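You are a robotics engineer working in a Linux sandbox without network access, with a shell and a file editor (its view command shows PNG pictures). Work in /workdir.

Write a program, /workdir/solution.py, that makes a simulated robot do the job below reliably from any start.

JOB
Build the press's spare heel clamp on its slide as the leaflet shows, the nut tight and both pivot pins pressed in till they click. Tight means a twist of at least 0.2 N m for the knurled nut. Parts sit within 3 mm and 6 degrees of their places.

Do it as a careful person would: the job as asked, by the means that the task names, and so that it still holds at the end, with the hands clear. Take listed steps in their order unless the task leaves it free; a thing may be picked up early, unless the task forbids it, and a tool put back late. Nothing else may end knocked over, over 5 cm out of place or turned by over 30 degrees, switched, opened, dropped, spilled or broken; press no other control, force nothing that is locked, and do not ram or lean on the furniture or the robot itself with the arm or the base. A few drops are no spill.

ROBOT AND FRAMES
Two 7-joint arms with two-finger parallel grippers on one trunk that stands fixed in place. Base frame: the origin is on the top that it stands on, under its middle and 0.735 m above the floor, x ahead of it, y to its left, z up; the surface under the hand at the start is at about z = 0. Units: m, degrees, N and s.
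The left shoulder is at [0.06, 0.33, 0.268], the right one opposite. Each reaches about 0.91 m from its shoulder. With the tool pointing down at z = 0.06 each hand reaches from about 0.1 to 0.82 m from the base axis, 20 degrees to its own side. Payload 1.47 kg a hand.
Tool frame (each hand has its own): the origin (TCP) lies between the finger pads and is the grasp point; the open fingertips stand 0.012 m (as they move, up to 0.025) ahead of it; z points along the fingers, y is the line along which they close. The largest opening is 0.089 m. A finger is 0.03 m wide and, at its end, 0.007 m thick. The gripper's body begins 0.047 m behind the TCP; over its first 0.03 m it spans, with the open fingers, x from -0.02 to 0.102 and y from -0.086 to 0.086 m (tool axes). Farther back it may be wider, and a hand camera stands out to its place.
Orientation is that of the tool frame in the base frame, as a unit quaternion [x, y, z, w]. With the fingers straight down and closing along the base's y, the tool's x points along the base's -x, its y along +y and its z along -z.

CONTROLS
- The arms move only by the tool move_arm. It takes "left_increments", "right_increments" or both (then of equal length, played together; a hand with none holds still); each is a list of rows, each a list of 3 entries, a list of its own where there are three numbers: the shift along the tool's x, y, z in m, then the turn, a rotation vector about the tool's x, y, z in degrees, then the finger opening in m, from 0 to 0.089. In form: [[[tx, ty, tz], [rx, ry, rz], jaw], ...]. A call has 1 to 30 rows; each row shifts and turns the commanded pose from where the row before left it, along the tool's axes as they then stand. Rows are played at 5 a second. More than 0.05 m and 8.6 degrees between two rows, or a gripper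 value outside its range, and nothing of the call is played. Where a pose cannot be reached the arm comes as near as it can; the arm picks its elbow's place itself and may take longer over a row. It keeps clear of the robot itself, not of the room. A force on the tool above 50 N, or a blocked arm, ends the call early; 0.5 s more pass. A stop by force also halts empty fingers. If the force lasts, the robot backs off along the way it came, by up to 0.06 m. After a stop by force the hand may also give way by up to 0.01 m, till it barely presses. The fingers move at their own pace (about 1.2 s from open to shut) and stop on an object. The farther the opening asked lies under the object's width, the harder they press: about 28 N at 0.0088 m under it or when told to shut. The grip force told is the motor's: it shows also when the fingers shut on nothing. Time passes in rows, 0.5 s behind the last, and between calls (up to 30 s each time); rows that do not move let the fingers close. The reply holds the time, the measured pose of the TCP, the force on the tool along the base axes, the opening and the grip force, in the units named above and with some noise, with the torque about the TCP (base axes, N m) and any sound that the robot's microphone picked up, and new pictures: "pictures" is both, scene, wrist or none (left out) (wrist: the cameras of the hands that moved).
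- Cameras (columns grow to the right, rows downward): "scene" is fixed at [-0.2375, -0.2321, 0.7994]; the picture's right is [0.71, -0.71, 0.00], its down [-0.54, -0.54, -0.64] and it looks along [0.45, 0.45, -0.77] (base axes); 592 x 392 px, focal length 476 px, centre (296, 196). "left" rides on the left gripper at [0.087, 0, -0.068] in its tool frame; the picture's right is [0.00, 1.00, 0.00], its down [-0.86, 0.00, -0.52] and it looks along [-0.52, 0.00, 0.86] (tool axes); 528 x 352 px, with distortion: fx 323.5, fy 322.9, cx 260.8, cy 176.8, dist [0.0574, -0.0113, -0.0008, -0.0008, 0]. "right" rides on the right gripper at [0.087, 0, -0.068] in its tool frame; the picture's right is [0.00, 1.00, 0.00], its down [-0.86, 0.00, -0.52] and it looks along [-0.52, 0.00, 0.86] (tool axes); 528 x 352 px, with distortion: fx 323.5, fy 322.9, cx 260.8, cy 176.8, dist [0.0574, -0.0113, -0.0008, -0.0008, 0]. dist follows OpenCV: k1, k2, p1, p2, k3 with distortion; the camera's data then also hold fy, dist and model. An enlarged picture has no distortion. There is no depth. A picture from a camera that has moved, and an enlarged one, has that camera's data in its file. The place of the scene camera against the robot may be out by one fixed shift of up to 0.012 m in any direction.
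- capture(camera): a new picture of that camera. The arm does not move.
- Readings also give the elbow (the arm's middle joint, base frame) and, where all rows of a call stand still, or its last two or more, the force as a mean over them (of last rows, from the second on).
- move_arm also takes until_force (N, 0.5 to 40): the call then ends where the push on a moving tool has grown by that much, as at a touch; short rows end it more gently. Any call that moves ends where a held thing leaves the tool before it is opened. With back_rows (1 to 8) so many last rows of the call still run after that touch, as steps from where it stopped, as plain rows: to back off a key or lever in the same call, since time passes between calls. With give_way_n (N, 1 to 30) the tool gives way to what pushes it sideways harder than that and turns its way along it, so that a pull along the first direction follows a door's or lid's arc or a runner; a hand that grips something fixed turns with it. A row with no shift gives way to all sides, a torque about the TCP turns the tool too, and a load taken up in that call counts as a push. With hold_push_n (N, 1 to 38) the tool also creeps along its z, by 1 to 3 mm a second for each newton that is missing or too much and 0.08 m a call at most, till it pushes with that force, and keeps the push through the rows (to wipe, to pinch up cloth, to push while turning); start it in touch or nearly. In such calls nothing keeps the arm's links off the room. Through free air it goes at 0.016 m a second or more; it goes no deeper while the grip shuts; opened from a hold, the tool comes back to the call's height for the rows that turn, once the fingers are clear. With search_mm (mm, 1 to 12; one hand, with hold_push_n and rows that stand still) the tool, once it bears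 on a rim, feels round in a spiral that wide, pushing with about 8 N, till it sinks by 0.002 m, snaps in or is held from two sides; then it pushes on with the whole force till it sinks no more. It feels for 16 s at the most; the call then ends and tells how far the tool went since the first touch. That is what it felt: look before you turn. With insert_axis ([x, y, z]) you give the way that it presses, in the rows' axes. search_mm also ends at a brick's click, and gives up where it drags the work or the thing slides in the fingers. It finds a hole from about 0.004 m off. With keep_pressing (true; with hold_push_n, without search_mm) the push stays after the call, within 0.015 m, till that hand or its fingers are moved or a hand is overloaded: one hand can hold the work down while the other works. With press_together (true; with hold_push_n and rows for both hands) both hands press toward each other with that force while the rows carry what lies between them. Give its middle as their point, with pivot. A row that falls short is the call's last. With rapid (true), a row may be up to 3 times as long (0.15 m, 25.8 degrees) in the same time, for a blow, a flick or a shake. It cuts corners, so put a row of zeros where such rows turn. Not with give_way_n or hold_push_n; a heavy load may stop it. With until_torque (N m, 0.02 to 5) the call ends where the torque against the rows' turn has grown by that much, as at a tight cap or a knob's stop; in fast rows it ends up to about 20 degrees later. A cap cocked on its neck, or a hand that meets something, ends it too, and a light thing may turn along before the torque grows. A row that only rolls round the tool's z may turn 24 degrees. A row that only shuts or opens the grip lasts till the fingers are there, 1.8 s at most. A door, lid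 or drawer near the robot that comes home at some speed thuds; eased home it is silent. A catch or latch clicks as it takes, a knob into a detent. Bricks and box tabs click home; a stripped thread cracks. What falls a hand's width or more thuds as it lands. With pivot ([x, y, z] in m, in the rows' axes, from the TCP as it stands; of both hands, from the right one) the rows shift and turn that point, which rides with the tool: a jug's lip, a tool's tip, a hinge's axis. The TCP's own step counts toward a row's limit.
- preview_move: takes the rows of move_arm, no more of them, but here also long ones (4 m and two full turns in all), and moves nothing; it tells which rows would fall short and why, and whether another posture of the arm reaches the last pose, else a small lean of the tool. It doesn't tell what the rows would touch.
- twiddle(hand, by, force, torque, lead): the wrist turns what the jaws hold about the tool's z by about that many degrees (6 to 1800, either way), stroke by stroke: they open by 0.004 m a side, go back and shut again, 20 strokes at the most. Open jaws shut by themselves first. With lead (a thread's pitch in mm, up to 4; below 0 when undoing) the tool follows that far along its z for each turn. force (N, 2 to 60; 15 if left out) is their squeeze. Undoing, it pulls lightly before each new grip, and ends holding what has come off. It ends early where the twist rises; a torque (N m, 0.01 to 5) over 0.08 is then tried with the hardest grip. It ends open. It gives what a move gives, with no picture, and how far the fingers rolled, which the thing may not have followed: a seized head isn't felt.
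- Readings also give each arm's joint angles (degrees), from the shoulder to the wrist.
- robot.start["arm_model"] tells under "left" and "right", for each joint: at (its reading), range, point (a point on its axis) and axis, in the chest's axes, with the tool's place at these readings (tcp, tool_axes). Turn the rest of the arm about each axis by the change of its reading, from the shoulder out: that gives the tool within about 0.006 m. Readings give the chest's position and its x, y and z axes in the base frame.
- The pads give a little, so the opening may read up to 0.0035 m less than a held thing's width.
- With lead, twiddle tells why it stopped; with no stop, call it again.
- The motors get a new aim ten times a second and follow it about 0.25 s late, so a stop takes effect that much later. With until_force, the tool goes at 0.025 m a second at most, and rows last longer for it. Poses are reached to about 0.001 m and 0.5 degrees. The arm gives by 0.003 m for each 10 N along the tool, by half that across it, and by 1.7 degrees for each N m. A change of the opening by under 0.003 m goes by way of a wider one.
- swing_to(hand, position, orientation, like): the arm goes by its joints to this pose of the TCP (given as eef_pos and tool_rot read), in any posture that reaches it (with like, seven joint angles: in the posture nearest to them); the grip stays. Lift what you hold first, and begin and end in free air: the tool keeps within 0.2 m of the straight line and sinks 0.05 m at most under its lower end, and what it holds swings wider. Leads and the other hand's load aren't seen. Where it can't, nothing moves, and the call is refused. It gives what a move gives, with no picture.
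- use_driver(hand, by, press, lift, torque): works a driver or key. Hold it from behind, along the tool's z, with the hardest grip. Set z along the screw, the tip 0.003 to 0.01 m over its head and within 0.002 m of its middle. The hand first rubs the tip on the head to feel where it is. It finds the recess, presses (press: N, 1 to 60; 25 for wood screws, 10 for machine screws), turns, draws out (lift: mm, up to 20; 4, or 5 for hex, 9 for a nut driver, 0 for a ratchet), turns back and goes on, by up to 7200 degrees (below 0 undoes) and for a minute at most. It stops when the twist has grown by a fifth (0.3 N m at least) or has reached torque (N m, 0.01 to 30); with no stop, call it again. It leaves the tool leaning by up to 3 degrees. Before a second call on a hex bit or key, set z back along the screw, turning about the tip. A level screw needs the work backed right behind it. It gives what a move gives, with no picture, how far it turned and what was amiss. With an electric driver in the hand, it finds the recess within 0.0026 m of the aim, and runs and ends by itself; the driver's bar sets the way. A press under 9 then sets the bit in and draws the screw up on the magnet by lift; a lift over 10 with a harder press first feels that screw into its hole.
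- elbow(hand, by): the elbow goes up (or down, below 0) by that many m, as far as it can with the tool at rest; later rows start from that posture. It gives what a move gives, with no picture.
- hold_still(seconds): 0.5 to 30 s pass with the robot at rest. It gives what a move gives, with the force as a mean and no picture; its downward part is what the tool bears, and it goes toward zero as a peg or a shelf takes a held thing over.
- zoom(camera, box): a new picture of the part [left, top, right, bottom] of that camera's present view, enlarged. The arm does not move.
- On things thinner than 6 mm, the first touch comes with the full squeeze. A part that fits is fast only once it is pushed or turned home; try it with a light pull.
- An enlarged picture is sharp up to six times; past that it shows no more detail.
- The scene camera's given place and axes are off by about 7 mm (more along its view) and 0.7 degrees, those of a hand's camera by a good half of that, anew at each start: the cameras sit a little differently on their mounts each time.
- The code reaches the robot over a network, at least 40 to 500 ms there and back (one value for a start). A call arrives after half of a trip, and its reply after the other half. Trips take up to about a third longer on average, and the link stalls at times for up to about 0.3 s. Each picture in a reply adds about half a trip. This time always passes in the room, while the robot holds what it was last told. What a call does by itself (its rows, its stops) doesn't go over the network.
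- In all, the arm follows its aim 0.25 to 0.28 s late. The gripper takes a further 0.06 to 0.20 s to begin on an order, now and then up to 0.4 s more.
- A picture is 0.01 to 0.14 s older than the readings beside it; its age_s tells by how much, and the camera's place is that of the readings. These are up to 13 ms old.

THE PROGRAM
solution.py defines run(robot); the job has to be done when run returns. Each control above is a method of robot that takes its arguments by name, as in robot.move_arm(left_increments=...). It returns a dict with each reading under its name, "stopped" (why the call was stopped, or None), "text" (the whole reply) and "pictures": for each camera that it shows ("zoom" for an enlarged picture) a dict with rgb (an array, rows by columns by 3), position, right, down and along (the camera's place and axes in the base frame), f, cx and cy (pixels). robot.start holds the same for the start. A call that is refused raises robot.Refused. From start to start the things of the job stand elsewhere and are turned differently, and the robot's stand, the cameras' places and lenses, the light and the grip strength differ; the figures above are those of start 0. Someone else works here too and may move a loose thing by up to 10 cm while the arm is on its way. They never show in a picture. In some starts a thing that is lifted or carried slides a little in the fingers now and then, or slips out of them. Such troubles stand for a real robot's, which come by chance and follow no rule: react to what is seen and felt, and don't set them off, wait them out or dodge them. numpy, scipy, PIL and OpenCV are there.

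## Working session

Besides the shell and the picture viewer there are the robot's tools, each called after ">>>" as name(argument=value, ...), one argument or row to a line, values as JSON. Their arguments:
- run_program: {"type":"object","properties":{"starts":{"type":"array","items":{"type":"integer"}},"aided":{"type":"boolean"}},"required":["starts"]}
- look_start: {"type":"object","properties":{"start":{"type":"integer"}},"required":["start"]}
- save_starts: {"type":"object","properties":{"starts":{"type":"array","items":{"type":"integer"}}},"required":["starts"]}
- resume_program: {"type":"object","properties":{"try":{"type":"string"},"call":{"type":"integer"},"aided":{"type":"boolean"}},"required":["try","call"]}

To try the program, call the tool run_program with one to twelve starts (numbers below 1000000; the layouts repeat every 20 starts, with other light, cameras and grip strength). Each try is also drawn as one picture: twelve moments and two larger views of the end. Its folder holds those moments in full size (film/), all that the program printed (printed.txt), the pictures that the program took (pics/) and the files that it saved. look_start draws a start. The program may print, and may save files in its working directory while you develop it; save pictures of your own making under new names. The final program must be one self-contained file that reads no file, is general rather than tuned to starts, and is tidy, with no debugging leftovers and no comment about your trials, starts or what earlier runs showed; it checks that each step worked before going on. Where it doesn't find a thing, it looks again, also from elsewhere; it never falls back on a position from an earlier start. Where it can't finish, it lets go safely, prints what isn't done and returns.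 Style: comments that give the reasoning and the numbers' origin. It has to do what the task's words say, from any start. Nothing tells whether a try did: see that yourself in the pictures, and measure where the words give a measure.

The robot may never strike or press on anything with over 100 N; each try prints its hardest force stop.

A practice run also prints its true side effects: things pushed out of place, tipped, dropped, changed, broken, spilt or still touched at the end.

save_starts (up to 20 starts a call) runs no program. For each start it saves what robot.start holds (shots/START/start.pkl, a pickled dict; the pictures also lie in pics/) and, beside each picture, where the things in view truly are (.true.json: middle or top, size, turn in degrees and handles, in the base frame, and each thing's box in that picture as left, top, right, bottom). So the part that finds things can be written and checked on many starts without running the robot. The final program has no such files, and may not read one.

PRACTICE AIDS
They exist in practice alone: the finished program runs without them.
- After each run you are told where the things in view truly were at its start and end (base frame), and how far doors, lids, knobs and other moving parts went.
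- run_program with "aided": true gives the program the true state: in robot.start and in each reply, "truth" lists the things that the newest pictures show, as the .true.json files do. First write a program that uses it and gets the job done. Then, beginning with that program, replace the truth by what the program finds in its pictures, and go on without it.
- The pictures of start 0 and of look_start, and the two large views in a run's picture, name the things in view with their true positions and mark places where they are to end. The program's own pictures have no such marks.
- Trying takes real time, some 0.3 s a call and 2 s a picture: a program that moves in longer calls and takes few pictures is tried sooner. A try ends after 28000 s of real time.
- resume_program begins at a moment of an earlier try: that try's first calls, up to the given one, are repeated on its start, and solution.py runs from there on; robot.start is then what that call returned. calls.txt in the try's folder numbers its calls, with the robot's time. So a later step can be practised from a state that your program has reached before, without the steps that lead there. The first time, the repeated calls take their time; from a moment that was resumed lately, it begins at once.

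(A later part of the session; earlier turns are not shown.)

```bash
cd /workdir && sed -n 1120,1520p solution.py
```

```text
            points = np.vstack([points, carry(T, own if load is None else np.vstack([own, load])) - (0, 0, 10)])
        return self.bench.touches(points, but, berth=13)  # half the step between the poses tested along a path

    def follow(self, hand, joints, poses, strict, gripper=True, load=None, but=()):
        """The posture at the end of the poses, or None if the arm would not get there freely.

        At a joint's end the robot swings the elbow in a way that is hard to foretell; `strict` rules that out."""
        strict = strict and not hand.linkage.at_limit(joints)
        leaving = self.collides(hand, joints, None)  # a posture may begin within the safety margins
        for k, T in enumerate(poses):
            joints = hand.linkage.step_to(joints, T)
            if joints is None or (strict and hand.linkage.at_limit(joints)):
                return None
            if not self.collides(hand, joints, T if gripper else None, load, but):
                leaving = False
            elif not leaving or k >= (2 if strict else 6):
                return None
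        return joints

    def route(self, hand, joints, start, goal, strict, load=None, but=()):
        """Corners of a free way up, across and down to the goal, no higher than needed, and the posture there.

        `load` holds a carried part's points in the tool frame."""
        hang = 0 if load is None else max(0, load[:, 2].max() - 25)
        # At 95 the fingertips pass over the other things on the bench, which stand up to 60 tall.
        lowest = 95 + hang if norm(goal[:2, 3] - start[:2, 3]) > 30 else 0
        heights = (lowest, 115 + hang, 170 + hang, 250, HIGH + hang)
        for height in sorted({max(h, min(start[2, 3], goal[2, 3])) for h in heights}):
            above_start, above_goal = (flat(z=max(0, height - T[2, 3])) @ T for T in (start, goal))
            corners, posture = [start], joints
            for corner, across in ((above_start, False), (above_goal, True), (goal, False)):
                if posture is not None and not np.allclose(corners[-1], corner):
                    poses = hand.sweep(corners[-1], corner, 25, 14)
                    posture = self.follow(hand, posture, poses, strict, across, load, but)
                    corners.append(corner)
            if posture is not None:
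                return corners[1:] or [goal], posture
        return None, None

    def try_travel(self, hand, goal, strict=True, load=None, but=()):
        corners, _ = self.route(hand, hand.joints, hand.aim, goal, strict, load, but)
        if corners is None or not hand.reaches(corners):
            return False
        hand.parked = False
        step = 40 if load is None else 22  # a carried part is moved gently
        hand.play([T for a, b in zip([hand.aim] + corners, corners) for T in hand.sweep(a, b, step)] + [goal])
        return True

    def travel(self, hand, goal, load=None, but=()):
        if not any(self.try_travel(hand, goal, strict, load, but) for strict in (True, False)):
            raise Setback(f"the {hand.side} hand has no free way")

    def raise_elbow(self, hand):
        """The elbow drifts sideways from move to move; this brings it back up."""
        postures = hand.linkage.raising_elbow(hand.joints)
        postures = list(itertools.takewhile(lambda q: not self.collides(hand, q, None), postures))
        if len(postures) > 7:
            rise = hand.linkage.elbow_height(postures[-1]) - hand.linkage.elbow_height(postures[0])
            with contextlib.suppress(self.robot.Refused):
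                hand.read(self.robot.elbow(hand=hand.side, by=round(rise / 1000, 4)))
                hand.reset_aim()

    def park(self, hand):
        """Moves the hand up and to its own side, well clear of the other hand's work."""
        work = np.array([carry(self.slide, (x, y, 0))[:2] for x in (-100, 130) for y in (-230, 0, 200, 400)])
        toward, outward = hand.polar(self.slide @ downward())[0], np.sign(hand.shoulder[1])
        twist = np.clip(hand.polar(hand.aim)[3], -100, 100)
        spots = [hand.from_polar([toward + outward * turn, 410, HIGH, twist, 0, 0]) for turn in range(40, 141, 10)]
        spots.sort(key=lambda T: abs(hand.polar(T)[0] - toward) - min(400, norm(work - T[:2, 3]).min()))
        for strict, spot in itertools.product((True, False), spots):
            if abs(hand.polar(spot)[0]) < 110 and self.try_travel(hand, spot, strict):
                break
        hand.parked = True

    def take_turn(self, hand):
        if not self.other(hand).parked and self.slide is not None:
            self.park(self.other(hand))

    def camera_poses(self, hand, point, distance, slant, twist, aside):
        """(cost, hand, tool pose) for the ways in which the hand can point its camera at the point."""
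        now, across = hand.polar(hand.aim), max(0, 300 - norm((point - self.other(hand).shoulder)[:2])) / 40
        for yaw, off in itertools.product(range(0, 360, 20), (0, 15, 31)):
            T = downward(yaw=yaw) @ pose(turn=(0, 31 - off, 0))
            T[:3, 3] = point - carry(T @ CAMERA_MOUNT, (aside, 0, distance))
            turn = abs(hand.polar(T)[3] - now[3]) / 200 if twist is None else abs(hand.polar(T)[3] - twist) / 25
            # A wrist high over the shoulder throws the elbow far out behind it.
            cramped = max(0, 300 - norm((carry(T, (0, 0, -247)) - hand.shoulder)[:2])) / 100
            cost = hand.strain(T) + abs(off - slant) / 25 + turn + cramped + across + 0.5 * hand.parked
            if cost < np.inf and not self.bench.touches(carry(T, hand_points(89, 9))):
                yield cost, hand, T

    def look_at(self, point, distance, hands=None, slant=10, twist=None, aside=0, span=None):
        """Points a hand camera at the point, about `slant` off the vertical, and returns the hand and its picture.

        With `span`, the picture is enlarged to show just that much all round the point."""
        for further, strict in itertools.product((0, 100), (True, False)):
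            choices = (self.camera_poses(hand, point, distance + further, slant, twist, aside)
                       for hand in hands or self.hands)
            for _, hand, T in cheapest_first(itertools.chain(*choices))[:30]:
                self.take_turn(hand)
                if self.try_travel(hand, T, strict):
                    if hand.width < 80:
                        hand.grip(89)  # takes the fingers out of the picture's middle
                    return hand, hand.look(span and point + span * ALL_ROUND)
        raise Setback("no camera can get to see that spot")

    # -- finding the fixed things

    def find_slide(self):
        """The scene camera suggests places; a hand camera, kept above the leaflet's height, makes sure."""
        for hand in self.hands:
            hand.rise(max(0, HIGH - hand.T[2, 3]), 40)
            hand.unwind()
            self.raise_elbow(hand)
        lies = turned(flat())
        scene = View(self.robot.start["pictures"]["scene"])
        spots = [carry(T, (33, 0, 18)) for _, T in find(SLIDE, "slate", lies, scene)]
        spots += [np.array([300.0, y, 18]) for y in (100, -350, 250, -120, -600)]
        seen = []
        for spot in spots:
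            if any(norm(spot - old) < 100 for old in seen) or not 120 < spot[0] < 600:
                continue
            seen.append(spot)
            with contextlib.suppress(Setback):
                for _ in range(2):
                    _, view = self.look_at(spot, 440, slant=0)
                    found = find(SLIDE, "slate", lies, view)
                    if not found:
                        break
                    score, T = found[0]
                    if score > 0.62:
                        self.set_slide(T)
                        return [view, scene]
                    spot = carry(T, (33, 0, 18))
        raise Setback("the slide was not found")

    def set_slide(self, T):
        self.slide = resting(T, flat())
        self.bench.things.update(slide=(SLIDE, self.slide), wall=(WALLS, self.slide))

    def find_leaflet(self, view):
        """Places the leaflet by its dark pictures of the finished clamp (43 up, 76 ahead, 101 aside) and its lines."""
        dark = cv2.morphologyEx(view.mask("black").astype(np.uint8), cv2.MORPH_CLOSE, np.ones((5, 5)))
        dark = cv2.morphologyEx(dark, cv2.MORPH_OPEN, np.ones((7, 7)))
        red, green, found = view.mask("red"), view.mask("green"), [(0, None)]
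        for contour in cv2.findContours(dark, cv2.RETR_EXTERNAL, cv2.CHAIN_APPROX_SIMPLE)[0]:
            inside = cv2.fillConvexPoly(np.zeros_like(dark), cv2.convexHull(contour), 1) > 0
            centre = view.on_level(np.argwhere(inside).mean(0)[::-1], 43)
            area = inside.sum() / view.scale(centre) ** 2
            if 700 < area < 8000 and min(red[inside].mean(), green[inside].mean()) > 0.01:
                for aside, yaw in itertools.product((-101, 101), range(-30, 31, 6)):
                    T = flat(*centre[:2], 0, yaw_of(self.slide) + yaw) @ flat(76, aside)
                    T = fit(LEAFLET_GRID, T, [view], (12, 9, 6, 4, 3, 2), (50, 50, 5, 1, 1, 30))
                    found.append((support(LEAFLET_GRID, T, view, pixels=1.8), T))
        score, T = max(found, key=lambda entry: entry[0])
        if score > 0.6:
            self.bench.things["leaflet"] = (LEAFLET, T @ flat(-10) @ LEAFLET_UPRIGHT)  # 10 nearer, to be safe
        return score > 0.6

    def calibrate(self, hand):
        """Finds how the camera really sits on the hand, and where the slide is, from five views round it.

        The slide lies now left, now right in the picture: that tells the camera's roll from the slide's heading."""
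        views = []
        twists = [95, 40, 0, -40, -95][::1 if hand.polar(hand.aim)[3] > 0 else -1]
        distances, slants, asides = (270, 300, 200, 300, 250), (31, 15, 31, 15, 25), (70, -100, 0, 100, -60)
        for twist, distance, slant, aside in zip(twists, distances, slants, asides):
            with contextlib.suppress(Setback):
                views.append(self.look_at(carry(self.slide, (30, 0, 18)), distance, [hand], slant, twist, aside)[1])
        others = self.bench.around("slide")
        T = fit(SLIDE, self.slide, views, (9, 7, 5, 4, 3, 2, 1.5, 1, 0.8, 0.8), others=others, mount=True)
        if len(views) < 3 or np.median([support(SLIDE, T, view, others) for view in views]) < 0.5:
            raise Setback(f"the {hand.side} camera's views of the slide do not agree")
        hand.mount_error = inv(views[0].stated) @ views[0].camera
        self.set_slide(T)


def settled(solid, T):
    """Takes a fit's small errors in tilt and height out of the pose of a part that rests on the bench or the slide."""
    T = resting(T, flat(z=T[2, 3])) if tilt_of(T) < 3 else T
    if not solid.prisms:
        T = T @ flat(yaw=np.degrees(np.arctan2(T[2, 1], T[2, 0])))  # a round part counts as having its y axis level
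    lowest = carry(T, solid.points)[:, 2].min()
    return flat(z=-lowest if lowest < 2.5 else 18 - lowest if abs(lowest - 18) < 2.5 else 0) @ T


class Finder(Workplace):
    """Keeps track of where the parts are."""

    def __init__(self, robot):
        super().__init__(robot)
        self.parts = clamp_parts()

    def survey(self, retries=2):
        """Notes the slide, the leaflet behind it and the parts that lie on either side of it."""
        try:
            views = self.find_slide()
            further = (self.look_at(carry(self.slide, (150, y, 0)), 440, slant=0)[1] for y in (0, 130, -130))
            if not any(self.find_leaflet(view) for view in itertools.chain(views, further)):
                self.bench.things["leaflet"] = (LEAFLET, self.slide @ flat(260) @ LEAFLET_UPRIGHT)  # at its nearest
            views = views[:1] + [self.look_at(carry(self.slide, (10, y, 0)), 420, slant=0)[1] for y in (290, -180)]
        except (Setback, self.robot.Refused):
            if not retries:
                raise
            return self.survey(retries - 1)
        for view, part in itertools.product(views, self.parts):
            self.sight(part, view)

    def place_of(self, part):
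        return self.bench.things.get(part.name, (None, None))[1]

    def is_spoken_for(self, part, T, view):
        """Is what shows at T another part of that colour, the pin block, or a picture on the leaflet?"""
        alike = [carry(self.place_of(other), other.middle) for other in self.parts
                 if other is not part and other.colour == part.colour and other.name in self.bench.things]
        middle = carry(T, part.middle)
        return (any(norm(np.cross(at - middle, unit(view.eye - middle))) < 15 for at in alike)
                or self.bench.touches(T[None, :3, 3] + (0, 0, 5), only=["pin block"])
                or self.bench.touches(np.linspace(middle, view.eye, 60), only=["leaflet"]))

    def guesses(self, part, view):
        """Lists of poses that the part may have, the likelier kinds first, each with a pose that gives its footing."""
        known = self.place_of(part)
        near, within = (carry(self.slide, (0, 60, 0)), 450) if known is None else (known[:3, 3], 130)
        if known is not None:
            yield known, [fit(part.solid, known, [view], (7, 5, 4), others=self.bench.around(part.name))]
        if part.is_pin:
            for score, block in find(PIN_BLOCK, "wood", turned(flat(), 180), view, near, within + 60)[:1]:
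                if score > 0.75:
                    self.bench.things["pin block"] = (PIN_BLOCK, resting(block, flat()))
                holes = (0,) if part.solid is LAST_PIN else (-52, 52)
                yield flat(z=BLOCK_TOP), [block @ flat(x, 0, BLOCK_TOP) for x in holes]
        else:
            yield flat(), [T for _, T in find(part.solid, part.colour, part.upright, view, near, within)[:3]]

    def sight(self, part, view):
        """Looks in the picture for the part where it was, or standing as it should, and notes where it is."""
        found = [(0, None)]
        for footing, guesses in self.guesses(part, view):
            for T in guesses:
                score, T = refine(part.solid, T, view, others=self.bench.around(part.name, T))
                if not self.is_spoken_for(part, T, view):
                    found = best_first(found + [(score, resting(T, footing))])
            if found[0][0] > 0.75:
                break
        score, T = found[0]
        if score > part.proof:
            self.bench.things[part.name] = (part.solid, T)
        return score > part.proof

    def examine(self, part, guesses, eye):
        """Fits the part to two close pictures from different sides: it may lean on something, or lie on top of it.

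        It lies somewhere on the line from the guesses to the eye that saw it."""
        middle, span = carry(guesses[0], part.middle), np.ptp(part.solid.points, axis=0).max() / 2 + 30
        hand, first = self.look_at(middle, 230, slant=10, span=span)
        if hand.mount_error is None:
            self.calibrate(hand)
            first.camera = first.stated @ hand.mount_error
        twist = hand.polar(first.tool)[3]
        views = [first, self.look_at(middle, 230, [hand], 31, twist - np.copysign(90, twist), span=span)[1]]
        if not part.symmetry:  # a turned part looks much the same end for end
            guesses = guesses + [T @ pose(2 * part.middle, (180, 0, 0)) for T in guesses[:2]]
        score, T = fit_askew(part.solid, guesses, eye, views, self.bench.around(part.name, guesses[0]))
        if score > part.proof and not self.is_spoken_for(part, T, first):
            self.bench.things[part.name] = (part.solid, settled(part.solid, T))
        return part.name in self.bench.things

    def suspects(self, part, view):
        """The likeliest spots in the picture at which the part may have come to rest, each as a few poses."""
        found, over_slide = [], carry(self.slide, (33, 0, 0))
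        colours = [part.colour] + ["unlike slate"] * part.is_pin
        # On the slide, or on the band's rim.
        levels = (18, 54) if view.shows(view.project(carry(self.slide, SLIDE.points))).any() else ()
        for lies in part.lies:
            found += find(part.solid, part.colour, lies, view)
            for level, colour in itertools.product(levels, colours):
                found += find(part.solid, colour, [flat(z=level) @ lie for lie in lies], view, over_slide, 120)
        poses = [T for score, T in best_first(found) if score > 0.42 and not self.is_spoken_for(part, T, view)]
        while poses:
            spots = np.array([view.on_level(view.project(carry(T, part.middle)), 0) for T in poses])
            together = norm(spots - spots[0]) < 25
            yield list(itertools.compress(poses, together))[:5]
            poses = list(itertools.compress(poses, ~together))

    def locate(self, part):
        """Looks for the part where it was last seen, then all over the bench, and again from other sides."""
        self.bench.things.pop(part.name, None)
        seat = self.slide @ part.seat
        spots = [carry(self.slide, (x, y, 0)) for x, y in ((10, -180), (30, 0), (10, 290))]
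        if part.last_seen is not None:
            spots.insert(0, part.last_seen * (1, 1, 0))
            if norm(carry(seat, part.solid.points)[:, :2] - part.last_seen[:2]).min() < 30:
                with contextlib.suppress(Setback):
                    if self.examine(part, [seat], seat[:3, 3] + (0, 0, 1000)):
                        return
        for twist in (None, 80, -80):
            examined = []
            for spot in spots:
                with contextlib.suppress(Setback):
                    view = self.look_at(spot, 330, slant=10, twist=twist)[1]
                    if part.is_pin and self.sight(part, view):
                        return
                    for guesses in itertools.islice(self.suspects(part, view), 2):
                        if not any(part.is_near(guesses[0], old, 10, 25) for old in examined):
                            examined.append(guesses[0])
                            if self.examine(part, guesses, view.eye):
                                return
        raise Stuck(f"the {part.name} was not found")


GAPE = 14    # the jaws open this much wider than a part on the way to it
LET_GO = 7   # and only this much where room is short, as among the fitted parts
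BACKED_OFF = flat(z=-70)  # from here the hand camera has the grasp in the middle of its picture
STROKE = 18  # either way; at 23 a finger's corner would meet the band
TIGHT = 0.23  # N m: the 0.2 asked for, plus twice the noise of the wrist's sensor


class Assembly(Finder):
    """Fetches the parts and fits them."""

    def __init__(self, robot):
        super().__init__(robot)
        self.failed = []   # tool poses at which the fingers did not get to the present part
        self.awkward = []  # poses of that part from which it could not be carried to its seat

    @property
    def clicks(self):
        return sum(hand.clicks for hand in self.hands)

    # -- planning

    def arms_under(self, part):
        """The red arm, the green arm or both, as far as the part sits on them."""
        return [arm for arm in self.parts if part.solid in (PIVOT_PIN, TIE_BAR) and arm.name.endswith("arm")
                and arm.seat[1, 3] * part.seat[1, 3] >= 0]

    def seat_of(self, part):
        """The part's pose when it is home. The pins and the bar follow the play that the arms have taken up."""
        seat, arms = self.slide @ part.seat, self.arms_under(part)
        if part.solid is PIVOT_PIN:
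            seat[:2, 3] = (seat[:2, 3] + self.place_of(arms[0])[:2, 3]) / 2
        if part.solid is TIE_BAR:
            a, b = (carry(self.place_of(arm), (*arm.solid.bodies[0][0], 0)) for arm in arms)
            seat = flat(*(a + b)[:2] / 2, seat[2, 3], np.degrees(np.arctan2(*(a - b)[1::-1])))
        return seat

    def tool_poses(self, hand, part, T, hold, opening):
        """(cost, tool pose), cheapest first: the tool at `hold` on the part, which is at T but for its symmetry."""
        poses = []
        for spin in range(0, 360, part.symmetry or 15):
            tool = T @ flat(yaw=spin) @ hold
            cost = hand.strain(tool) + 10 * abs(tool[2, 1]) + 2 * (1 + tool[2, 2])  # best with level jaws, from above
            wrist = carry(inv(self.slide) @ tool, (0, 0, -200))
            if cost < np.inf and (wrist[2] > 150 or wrist[1] > -260):  # to the right of that lies another job's work
                poses.append((cost, tool))
        roomy = ((cost, self.bench.clearance(tool, opening, but=[part.name]), tool)
                 for cost, tool in cheapest_first(poses))
        return cheapest_first(itertools.islice(((cost + 4 / room, tool) for cost, room, tool in roomy if room), 6))

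    def can_visit(self, hand, stops, strict):
        """Can the hand get to each (pose above, pose below) in turn?"""
        joints, corners = hand.joints, [hand.aim]
        for above, below in stops:
            way, joints = self.route(hand, joints, corners[-1], above, strict)
            if way is None or self.follow(hand, joints, hand.sweep(above, below), strict, gripper=False) is None:
                return False
            corners += way + [below, above]
        return hand.reaches(corners[1:-1])

    def choose(self, choices):
        """The cheapest of the (cost, hand, stops, ...) that can be carried out."""
        choices = cheapest_first(choices)
        for hand in dict.fromkeys(choice[1] for choice in choices):
            self.take_turn(hand)
            self.raise_elbow(hand)
            own = [choice for choice in choices if choice[1] is hand][:40]
            both_ways = ((choice[0] + 4 * (not strict), strict, choice) for choice in own for strict in (True, False))
            for _, strict, choice in cheapest_first(both_ways):
                if self.can_visit(hand, choice[2], strict):
                    return choice[1:]
        raise Setback("neither hand can get there")

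    def hover(self, part, tool):
        """From the tool's pose at the part's seat, its pose with the part just clear of its stud or hole."""
        return pose(self.slide[:3, :3] @ part.wide_berth + (0, 0, part.depth + 10)) @ tool

    def ways(self, part, grasps, stopover=None):
        """The choices for taking the part from where it lies to its seat, or else to the stopover."""
        for hand, grasp in itertools.product(self.hands, grasps):
            putter, hold = (self.other(hand), grasp.taker) if grasp.taker else (hand, grasp)
            goal = flat(z=grasp.short) @ (self.seat_of(part) if stopover is None else stopover)
            picks = self.tool_poses(hand, part, self.place_of(part), grasp.tool, grasp.width + LET_GO)
            puts = self.tool_poses(putter, part, goal, hold.tool, hold.width + LET_GO) if picks else []
            for (pick_cost, pick), (put_cost, put) in itertools.product(picks[:4], puts[:3]):
                failures = sum(norm(T[:3, 3] - pick[:3, 3]) < 15 and abs(T[:3, 1] @ pick[:3, 1]) > 0.9
                               for T in self.failed)
                twist = abs(hand.polar(pick)[3] - putter.polar(put)[3])
                cost = pick_cost + put_cost + grasp.cost + twist / 400
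                if grasp.drags and max(twist, norm(turn_of(inv(pick) @ put))) > part.symmetry / 2:
                    continue  # the bar is not swung end for end, nor joint 7 through its stop
```

```bash
cd /workdir && sed -n 1520,1930p solution.py
```

```text
                    continue  # the bar is not swung end for end, nor joint 7 through its stop
                stops = [(pick @ BACKED_OFF, pick), (self.hover(part, put), put)][:1 if grasp.taker else 2]
                way = gliding(pick, put, 8) if grasp.drags else []
                if failures < 3 and all(self.bench.clearance(T, grasp.width, but=[part.name]) for T in way):
                    yield (cost + 0.5 * hand.parked + 3 * failures, hand, stops, grasp,
                           None if stopover is None else put @ inv(hold.tool))

    def easiest_first(self, part, poses):
        """Those of the poses from which a hand could take the part to its seat with room to spare."""
        poses = [T for T in poses
                 if all(norm(T[:3, 3] - old[:3, 3]) > 15 or norm(turn_of(inv(old) @ T)) > 25 for old in self.awkward)]
        seating = [(cost + grasp.cost, hand, grasp, put) for hand, grasp in itertools.product(self.hands, part.grasps)
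                   if poses and (poses[0] @ grasp.tool)[2, 2] < -0.4
                   for cost, put in self.tool_poses(hand, part, flat(z=grasp.short) @ self.seat_of(part), grasp.tool,
                                                    grasp.width + LET_GO)[:1]]
        priced = []
        for T in poses:
            far = norm(T[:3, 3] - self.place_of(part)[:3, 3]) / 300
            ways = ((cost + more + far, T, hand, [(pick @ BACKED_OFF, pick), (self.hover(part, put), put)])
                    for cost, hand, grasp, put in cheapest_first(seating)[:6]
                    for more, pick in self.tool_poses(hand, part, T, grasp.tool, grasp.width + GAPE))
            priced += cheapest_first(ways)[:1]
        priced = cheapest_first(priced)[:40]
        yield from itertools.islice((T for _, T, hand, stops in priced if self.can_visit(hand, stops, False)), 8)
        yield from (T for _, T, _, _ in priced[:8])  # these may be barred only by where the other hand stands now

    def free_spots(self, part):
        """Poses in which the part could be laid on the bench beside the slide."""
        lies = part.lies[-1 if tilt_of(self.place_of(part)) > 45 and not part.symmetry else 0][::4]
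        spots = itertools.product((-50, -20, 10, 40, 70, 100), (-210, -180, -150, 150, 180, 210, 270, 330))
        poses = [self.slide @ flat(*spot) @ flat(*-carry(lie, part.middle)[:2]) @ lie for spot in spots for lie in lies]
        return [T for T in poses if not self.bench.touches(carry(T, part.solid.points), but=[part.name], berth=25)]

    def dragged_spots(self, part):
        """Poses to which the part could be dragged, no further right than it lies or the free spots go."""
        now = self.place_of(part)
        limit = min(-210, (inv(self.slide) @ now)[1, 3]) - 1
        poses = [self.slide @ flat(*shift) @ inv(self.slide) @ now
                 for distance in (40, 80, 130) for shift in arc(0, 0, distance, 0, 330, 12)]
        poses = [T for T in poses if now[2, 3] < 1 and (inv(self.slide) @ T)[1, 3] > limit
                 and not self.bench.touches(carry(T, part.solid.points), but=[part.name])]
        # What it touches already does not bar its way: it is to be dragged off that.
        touched = [name for name in self.bench.things if self.bench.touches(carry(now, part.solid.points), only=[name])]
        return [T for T in poses if not any(self.bench.touches(carry(on_way, part.solid.points), [part.name] + touched)
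                                            for on_way in gliding(now, T, 8))]

    def plan(self, part):
        """The hand, its stops, the grasp, and a stopover if the part is not to be carried straight to its seat."""
        lifting = [grasp for grasp in (*part.grasps, *part.spare_grasps) if not grasp.drags]
        dragging = [grasp for grasp in part.spare_grasps if grasp.drags]

        def options():
            now, dowel = self.place_of(part), carry(self.slide, (-14, np.copysign(66, part.seat[1, 3]), 18))
            if dragging and norm(carry(now @ inv(self.seat_of(part)), dowel) - dowel) < 3:
                yield dragging, self.seat_of(part)  # an arm that has swung round on its dowel is swung back
            yield part.grasps, None
            self.awkward.append(now)
            if dragging:
                yield from ((dragging, T) for T in self.easiest_first(part, self.dragged_spots(part)))
            on_edge = part.symmetry and abs(now[2, 1]) > 0.7
            attitude = toppling(part.solid, np.copysign(90, now[2, 1])) if on_edge else flat()
            yield from ((lifting, T @ attitude) for T in self.easiest_first(part, self.free_spots(part)))

        for grasps, stopover in options():
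            with contextlib.suppress(Setback):
                return self.choose(self.ways(part, grasps, stopover))
        raise Setback("neither hand can get hold of it")

    # -- taking a part

    def approach(self, part):
        """Brings an open hand over the part and has a close look. Returns the plan, made to fit what it sees."""
        for _ in range(5):
            hand, [(above, pick), *_], grasp, stopover = self.plan(part)
            if hand.mount_error is None:
                self.calibrate(hand)
                continue
            roomy = self.bench.clearance(pick, grasp.width + GAPE, but=[part.name]) >= 3
            before, hand.jaw = self.place_of(part), grasp.width + (GAPE if roomy else LET_GO)
            self.travel(hand, above)
            if not self.sight(part, hand.look(part.box(before, 20))) and not self.sight(part, hand.look()):
                raise Setback("it is not where it was")
            pick = part.offset(before, self.place_of(part)) @ pick
            stayed = part.is_near(before, self.place_of(part), 12, 8)
            if stayed and self.bench.clearance(pick, hand.jaw, but=[part.name]):
                return hand, pick, grasp, stopover
        raise Setback("it does not stay put")

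    def pick(self, hand, pick, grasp):
        """Goes down to the pose `pick` and takes hold of the part there."""
        opened = hand.jaw
        self.failed.append(pick)
        hand.line(pick @ flat(z=-35), 12)
        hand.line(pick, 4, until_force=6)
        trouble = "the fingers did not get down to it"
        if (inv(pick) @ hand.T)[2, 3] > -3:
            hand.grip(opened if grasp.presses else 0)
            hand.held = inv(hand.T) @ pick @ inv(grasp.tool)
            hand.held[1, 3] = inv(grasp.tool)[1, 3]  # the jaws centre the part
            if grasp.presses or abs(hand.width - grasp.width) < 3.5:
                self.failed.pop()
                return
            trouble = "the fingers did not shut on it"
        hand.grip(opened)
        hand.line(pick @ BACKED_OFF, 12)
        raise Setback(trouble)

    def see_held(self, hand, part):
        """Looks how the part lies in the jaws now. Returns whether it has slid much."""
        expected, pads = hand.T @ hand.held, hand.T @ flat(z=18)
        view = hand.look(part.box(expected, 12))
        score, T = refine(part.solid, expected, view, IN_JAWS, pads)
        if score < 0.75 or not part.is_near(expected, T, 4, 3):
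            # A wide search may catch on what lies below. That shifts in a picture from higher up; the part does not.
            hand.rise(25)
            higher = hand.look(part.box(hand.T @ hand.held, 12))
            higher.camera = view.camera
            hand.rise(-25, 5, until_force=5)

            def borne_out(fitted):
                return min(support(part.solid, fitted, either) for either in (view, higher)), fitted

            slid = [pads @ pose((x, 0, z), (0, turn, 0)) @ inv(pads) @ expected
                    for x, z, turn in itertools.product((0, -7, 7, -14, 14), (0, 7), (0, -12, 12, -24, 24))]
            fits = [fit(part.solid, start, [view], (5, 4, 3, 2, 1), IN_JAWS, pads) for start in slid]
            fits = [refine(part.solid, rough, view, IN_JAWS, pads)[1]
                    for _, rough in best_first(map(borne_out, fits))[:3]]
            score, T = best_first(map(borne_out, [T] + fits))[0]
        if score < 0.5:
            raise Setback("it does not lie in the fingers as it should")
        hand.held = inv(view.tool) @ T
        return not part.is_near(expected, T, 4, 3)

    def hand_over(self, giver, part, grasp):
        """Passes the part to the other hand, the two tools level and facing each other. Returns that hand."""
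        taker, load = self.other(giver), carry(giver.held, part.solid.points[::3])
        facing = downward(yaw=-np.copysign(90, giver.shoulder[1])) @ pose(turn=(0, 90, 0)) @ flat(z=-20)
        self.raise_elbow(taker)
        taker.jaw = grasp.taker.width + GAPE
        for strict, y, (x, z) in itertools.product((True, False), (0, -130), ((330, 200), (450, 200), (400, 380))):
            if self.try_travel(giver, flat(x, y, z) @ facing, strict, load):
                self.see_held(giver, part)
                take = giver.T @ giver.held @ grasp.taker.tool
                if self.try_travel(taker, take @ BACKED_OFF, strict):
                    self.pick(taker, take, grasp.taker)
                    self.let_go(giver, grasp.width)
                    return taker
        raise Setback("the hands have no room to pass it over")

    # -- seating it

    def bring(self, hand, part, grasp):
        """Carries the part to just above its seat. Returns its pose at the seat, turned as suits the hand."""
        short = flat(z=grasp.short + 2)  # the last 2 need no guiding, should it have slid in the jaws
        poses = self.tool_poses(hand, part, short @ self.seat_of(part), inv(hand.held), grasp.width + LET_GO)
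        poses = cheapest_first((cost + norm(turn_of(inv(hand.aim) @ T)) / 100, inv(short) @ T) for cost, T in poses)
        for strict, (_, home) in itertools.product((True, False), poses):
            if self.try_travel(hand, self.hover(part, home), strict, carry(hand.held, part.solid.points[::3])):
                return home @ hand.held
        raise Setback("there is no free way to its seat")

    def insert(self, hand, part, grasp):
        """Lowers the part onto its stud or into its hole, feeling for the way in if it lands on the rim."""
        rest = max(part.proud, grasp.short)
        for spiral in (3, 3, 4, 4, 5):
            seat = self.bring(hand, part, grasp)
            if self.see_held(hand, part):
                continue
            home = seat @ inv(hand.held)
            if not hand.line(flat(z=part.depth + 3) @ home, 3, until_force=5):
                hand.line(flat(z=rest - 2) @ home, 1.5, until_force=5)
            if rest + 2.5 < hand.T[2, 3] - home[2, 3] < part.depth - 4:  # past the rim, and only caught on the way down
                hand.rise(home[2, 3] + rest - 2 - hand.aim[2, 3], 1, until_force=7)
            if rest + part.falls < hand.T[2, 3] - home[2, 3] < part.depth + 3:
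                hand.play([hand.aim] * 3, hold_push_n=10, search_mm=spiral, insert_axis=(-hand.aim[2, :3]).tolist())
            if hand.T[2, 3] - home[2, 3] < rest + part.falls:
                return
            hand.rise(home[2, 3] + part.depth + 10 - hand.aim[2, 3], 3)
        raise Setback("it does not go onto its seat")

    def let_go(self, hand, width):
        hand.grip(width + LET_GO)
        hand.line(hand.aim @ flat(z=-20), 5)
        hand.line(hand.aim @ flat(z=-50), 15)

    def check(self, hand, part, camera_shift=np.eye(4)):
        """Makes sure by a picture that the part is at its seat, but for its play. Returns its height above it."""
        seat = self.slide @ part.seat
        view, others = hand.look(part.box(seat, 15)), self.bench.around(part.name, seat)
        view.camera = camera_shift @ view.camera
        # One picture cannot tell a shift from a rise: parts on a bolt's axis are free in height, the others sideways.
        freedom = (0.4, 0.4, 6, 0.5, 0.5, 1) if part.proud else (4, 4, 0.1, 0.1, 0.1, 4)
        score, T = best_first(refine(part.solid, flat(z=z) @ seat, view, freedom, others=others)
                              for z in {0, part.proud})[0]
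        miss = inv(seat) @ T
        if score < 0.55 or norm(miss[:2, 3]) > (5 if part.truing else 3) or (part.symmetry and abs(yaw_of(miss)) > 5):
            raise Setback("it does not sit in its place")
        self.bench.things[part.name] = (part.solid, T)
        return miss[2, 3]

    def put_on(self, part):
        """One attempt at fetching the part and setting it on its seat."""
        hand, pick, grasp, stopover = self.approach(part)
        self.pick(hand, pick, grasp)
        del self.bench.things[part.name]
        spot = pick @ inv(grasp.tool)  # where it is set down again unless it gets seated
        try:
            if grasp.drags:
                self.drag(hand, grasp, stopover)
            else:
                hand.rise(12 - part.solid.bounds[0][2], 5)
            if grasp.taker:
                hand = self.hand_over(hand, part, grasp)
            if stopover is not None:
                spot = stopover
                raise Setback("it lay awkwardly and had to be moved first")
            self.insert(hand, part, grasp)
        except (Setback, self.robot.Refused):
            if not grasp.drags:
                self.set_down(hand, part, spot)
            raise
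        finally:
            part.last_seen = hand.T[:3, 3]
        self.let_go(hand, grasp.width)
        self.check(hand, part)

    def drag(self, hand, grasp, T):
        """Slides the part to the pose T without lifting it."""
        way = gliding(hand.aim, T @ inv(hand.held), 25)
        with contextlib.suppress(Setback, self.robot.Refused):
            if grasp.presses:
                hand.play([hand.aim] * 5 + way, hold_push_n=6)
                hand.rise(10)
            else:
                hand.play(way, until_force=12)
        self.let_go(hand, grasp.width)

    def set_down(self, hand, part, T):
        """Sets the part, if it is still held, down at the pose T or, with no way there, on whatever lies below."""
        with contextlib.suppress(Setback):
            self.take_turn(hand)
            hand.grip(0)
        if hand.width < 3:
            return
        tool = T @ inv(hand.held)
        with contextlib.suppress(Setback):
            self.travel(hand, flat(z=30 - part.solid.bounds[0][2]) @ tool, carry(hand.held, part.solid.points[::3]))
        with contextlib.suppress(Setback):
            hand.rise(tool[2, 3] - 2 - hand.aim[2, 3], 2, until_force=4)
            if part.is_pin and tilt_of(T) < 10 and hand.T[2, 3] > tool[2, 3] + 10:
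                hand.play([hand.aim] * 3, hold_push_n=8, search_mm=4, insert_axis=(-hand.aim[2, :3]).tolist())
        self.let_go(hand, hand.width)

    def true_up(self, part):
        """Brings a flat part to the middle of its play.

        The band's legs leave the arms' hooks only 1.3 to spare, and the arms can swing the bar by over 3."""
        bias = 0  # of the hand against the camera, learnt from what a move has left over
        for go in range(5):
            if self.inspect([part]):
                break
            now = self.place_of(part)
            seat = part.offset(now, self.slide @ part.seat) @ now
            aside = ((now - seat) @ part.truing[-1].tips)[:3, 3] @ self.slide[:3, 1]
            if abs(aside) < (0.9 if part.solid is BAND else 1.5) or (go >= 3 and part.is_near(now, seat, 2.5, 5)):
                return
            bias += 0.6 * aside * (go > 0)
            with contextlib.suppress(Setback):
                goal = pose(-bias * self.slide[:3, 1]) @ seat
                hand, [(above, pick), _], grasp, goal = self.choose(self.ways(part, part.truing, goal))
                hand.jaw = grasp.width + LET_GO
                self.travel(hand, above)
                self.pick(hand, pick, grasp)
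                self.drag(hand, grasp, goal)
        raise Setback("it does not sit in its place")

    # -- the nut and the pivot pins

    def tighten(self, part):
        """Runs the nut down and tightens it. The band's wall leaves the fingers room for short strokes only.

        The pads are long enough to stay at one height while the nut sinks between them."""
        seat, grasp, choices = self.seat_of(part), part.grasps[0], []
        for hand, spin in itertools.product(self.hands, (0, 180)):
            tool = seat @ flat(yaw=spin) @ grasp.tool
            cost = max(hand.strain(tool @ flat(yaw=angle)) for angle in (-STROKE, 0, STROKE)) + 2 * hand.parked
            if cost < np.inf:
                choices.append((cost, hand, [(flat(z=40) @ tool, tool)]))
        hand, [(above, middle)] = self.choose(choices)
        opened = hand.jaw = grasp.width + LET_GO
        self.travel(hand, above)
        if hand.line(middle, 3, until_force=6):
            hand.line(above, 8)
            raise Setback("the fingers met something on the way to it")
        quick, slow = ([middle @ flat(yaw=angle) for angle in np.linspace(-STROKE, STROKE, rows)] for rows in (3, 16))
        tight = False
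        for strokes in [64] + [8] * 8:  # a stroke takes it down by a tenth of the 1.25 pitch, and it has 8 to go
            for _ in range(strokes // 4):  # with a light grip, about 10 N, which slips harmlessly once the nut is down
                hand.play(quick[:1] + (quick + quick[::-1]) * 4, [opened] + ([23] * 3 + [opened] * 3) * 4)
            hand.grip(0)  # the hardest grip slips at a twist of about 0.4; the stop guards the thread
            hand.play(slow[1:], until_torque=0.4)
            hand.grip(opened)
            hand.line(quick[0], 5)
            tight = hand.holds_twist(2 * STROKE, TIGHT)
            hand.line(middle if tight else quick[0], 5)
            if tight:
                break
        self.let_go(hand, grasp.width)
        if not tight:
            raise Stuck("the nut is still loose after twice the turns that it needs")
        if self.check(hand, part) > 0.6 * part.proud:
            raise Setback("it has got tight without running down")

    def press(self, part, clicks):
        """Presses a pivot pin with the shut fingertips, no harder than it takes to raise the count of clicks."""
        head, choices = self.seat_of(part) @ flat(z=part.solid.bounds[1][2]), []
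        for hand, pitch in itertools.product(self.hands, (0, -10, 10, -20, 20)):
            # A pitched fingertip bears with its lower corner.
            hold = downward() @ pose(turn=(0, pitch, 0)) @ flat(12 * np.sign(pitch), 0, -fingertip(0))
            for cost, tool in self.tool_poses(hand, part, head, hold, 0)[:3]:
                stops = [(flat(z=part.proud + 15) @ tool, tool)]
                choices.append((cost + abs(pitch) / 5 + 2 * hand.parked, hand, stops))
        hand, [(above, home)] = self.choose(choices)
        hand.jaw = 0
        self.travel(hand, above)
        hand.grip(0)
        for force in (12, 19, 26):  # a stop overshoots by up to 20 N, so this stays under the robot's own limit of 50
            if not hand.line(flat(z=part.proud + 4) @ home, 2, until_force=6):
                hand.line(flat(z=-12) @ home, 0.7, until_force=force)
            hand.line(above, 4)
            if self.clicks > clicks:
                break
        hand.jaw = 30
        hand.line(hand.aim @ flat(z=-40), 15)
        self.check(hand, part)
        if self.clicks == clicks:
            raise Setback("it does not click")

    # -- the whole job

    def find_again(self, part):
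        """Locates the part, unless it lies untouched where it was seen. Returns whether it is on its seat."""
        if part.last_seen is not None or self.place_of(part) is None:
            self.locate(part)
        play = itertools.product([0], (-2, 0, 2) if part.symmetry else [0], np.arange(0, part.proud + 1, 2))
        return any(part.is_near(self.place_of(part), pose(self.slide[:3, :3] @ shift) @ self.seat_of(part), 2.5, 3.5)
                   for shift in play)

    def fit_part(self, part):
        """One step of the leaflet, tried again after setbacks till the same one keeps coming back."""
        if self.bench.touches(carry(self.seat_of(part), part.solid.points), only=["left base", "right base"]):
            raise Stuck(f"the robot's own base stands where the {part.name} has to go")
        self.failed, self.awkward, troubles, begun, clicks = [], [], [], False, self.clicks
        while all(troubles.count(trouble) < 5 for trouble in troubles):
            try:
                if not begun and not self.find_again(part):
                    # Till it is pinned, a knock can swing an arm away from its hole; pinning it moves it a little.
                    for arm in self.inspect(self.arms_under(part)):
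                        if part.solid is PIVOT_PIN:
                            self.fit_part(arm)
                    part.last_seen = self.place_of(part)[:3, 3]
                    self.put_on(part)
                begun = part.proud > 0  # once on its thread or in its catch, a part is not fetched again
                if part.truing:
                    self.true_up(part)
                if part.solid is NUT:
                    self.tighten(part)
                if part.solid is PIVOT_PIN:
                    self.press(part, clicks)
                return
            except (Setback, self.robot.Refused) as trouble:
                print(f"{part.name}: {trouble}")
                troubles.append(str(trouble)[:30])  # its kind, without any figures that follow
        raise Stuck(f"the {part.name} could not be fitted")

    def inspect(self, parts):
        """Looks over the clamp, from a second side where needed. Returns those of the parts not seen in place."""
        doubtful = list(parts)
        hands = [hand for hand in self.hands if hand.mount_error is not None]
        for twist in (None, 70, -70):
            if doubtful:
                hand, view = self.look_at(carry(self.slide, (20, 0, 30)), 290, hands, 15 * bool(twist), twist, span=125)
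                # Measured against the slide in the same view, the parts' places are free of the arm's own errors.
                _, slide = refine(SLIDE, self.slide, view, (3, 3, 1, 0.1, 0.1, 1), others=self.bench.around("slide"))
            for part in list(doubtful):
                with contextlib.suppress(Setback):
                    self.check(hand, part, self.slide @ inv(slide))
                    doubtful.remove(part)
        return doubtful

    def stand_clear(self):
        for hand in self.hands:
            with contextlib.suppress(Setback, self.robot.Refused):
                if self.slide is not None and not hand.parked:
                    self.park(hand)


def run(robot):
    job = Assembly(robot)
    to_do = list(job.parts)
    try:
        job.survey()
        while to_do:
            job.fit_part(to_do[0])
            to_do.pop(0)
        to_do = job.inspect(job.parts)
    except (Setback, Stuck, robot.Refused) as trouble:
        print(f"Stopped: {trouble}.")
    job.stand_clear()
    print(f"Not done: {', '.join(part.name for part in to_do)}." if to_do else "The heel clamp is built.")
```

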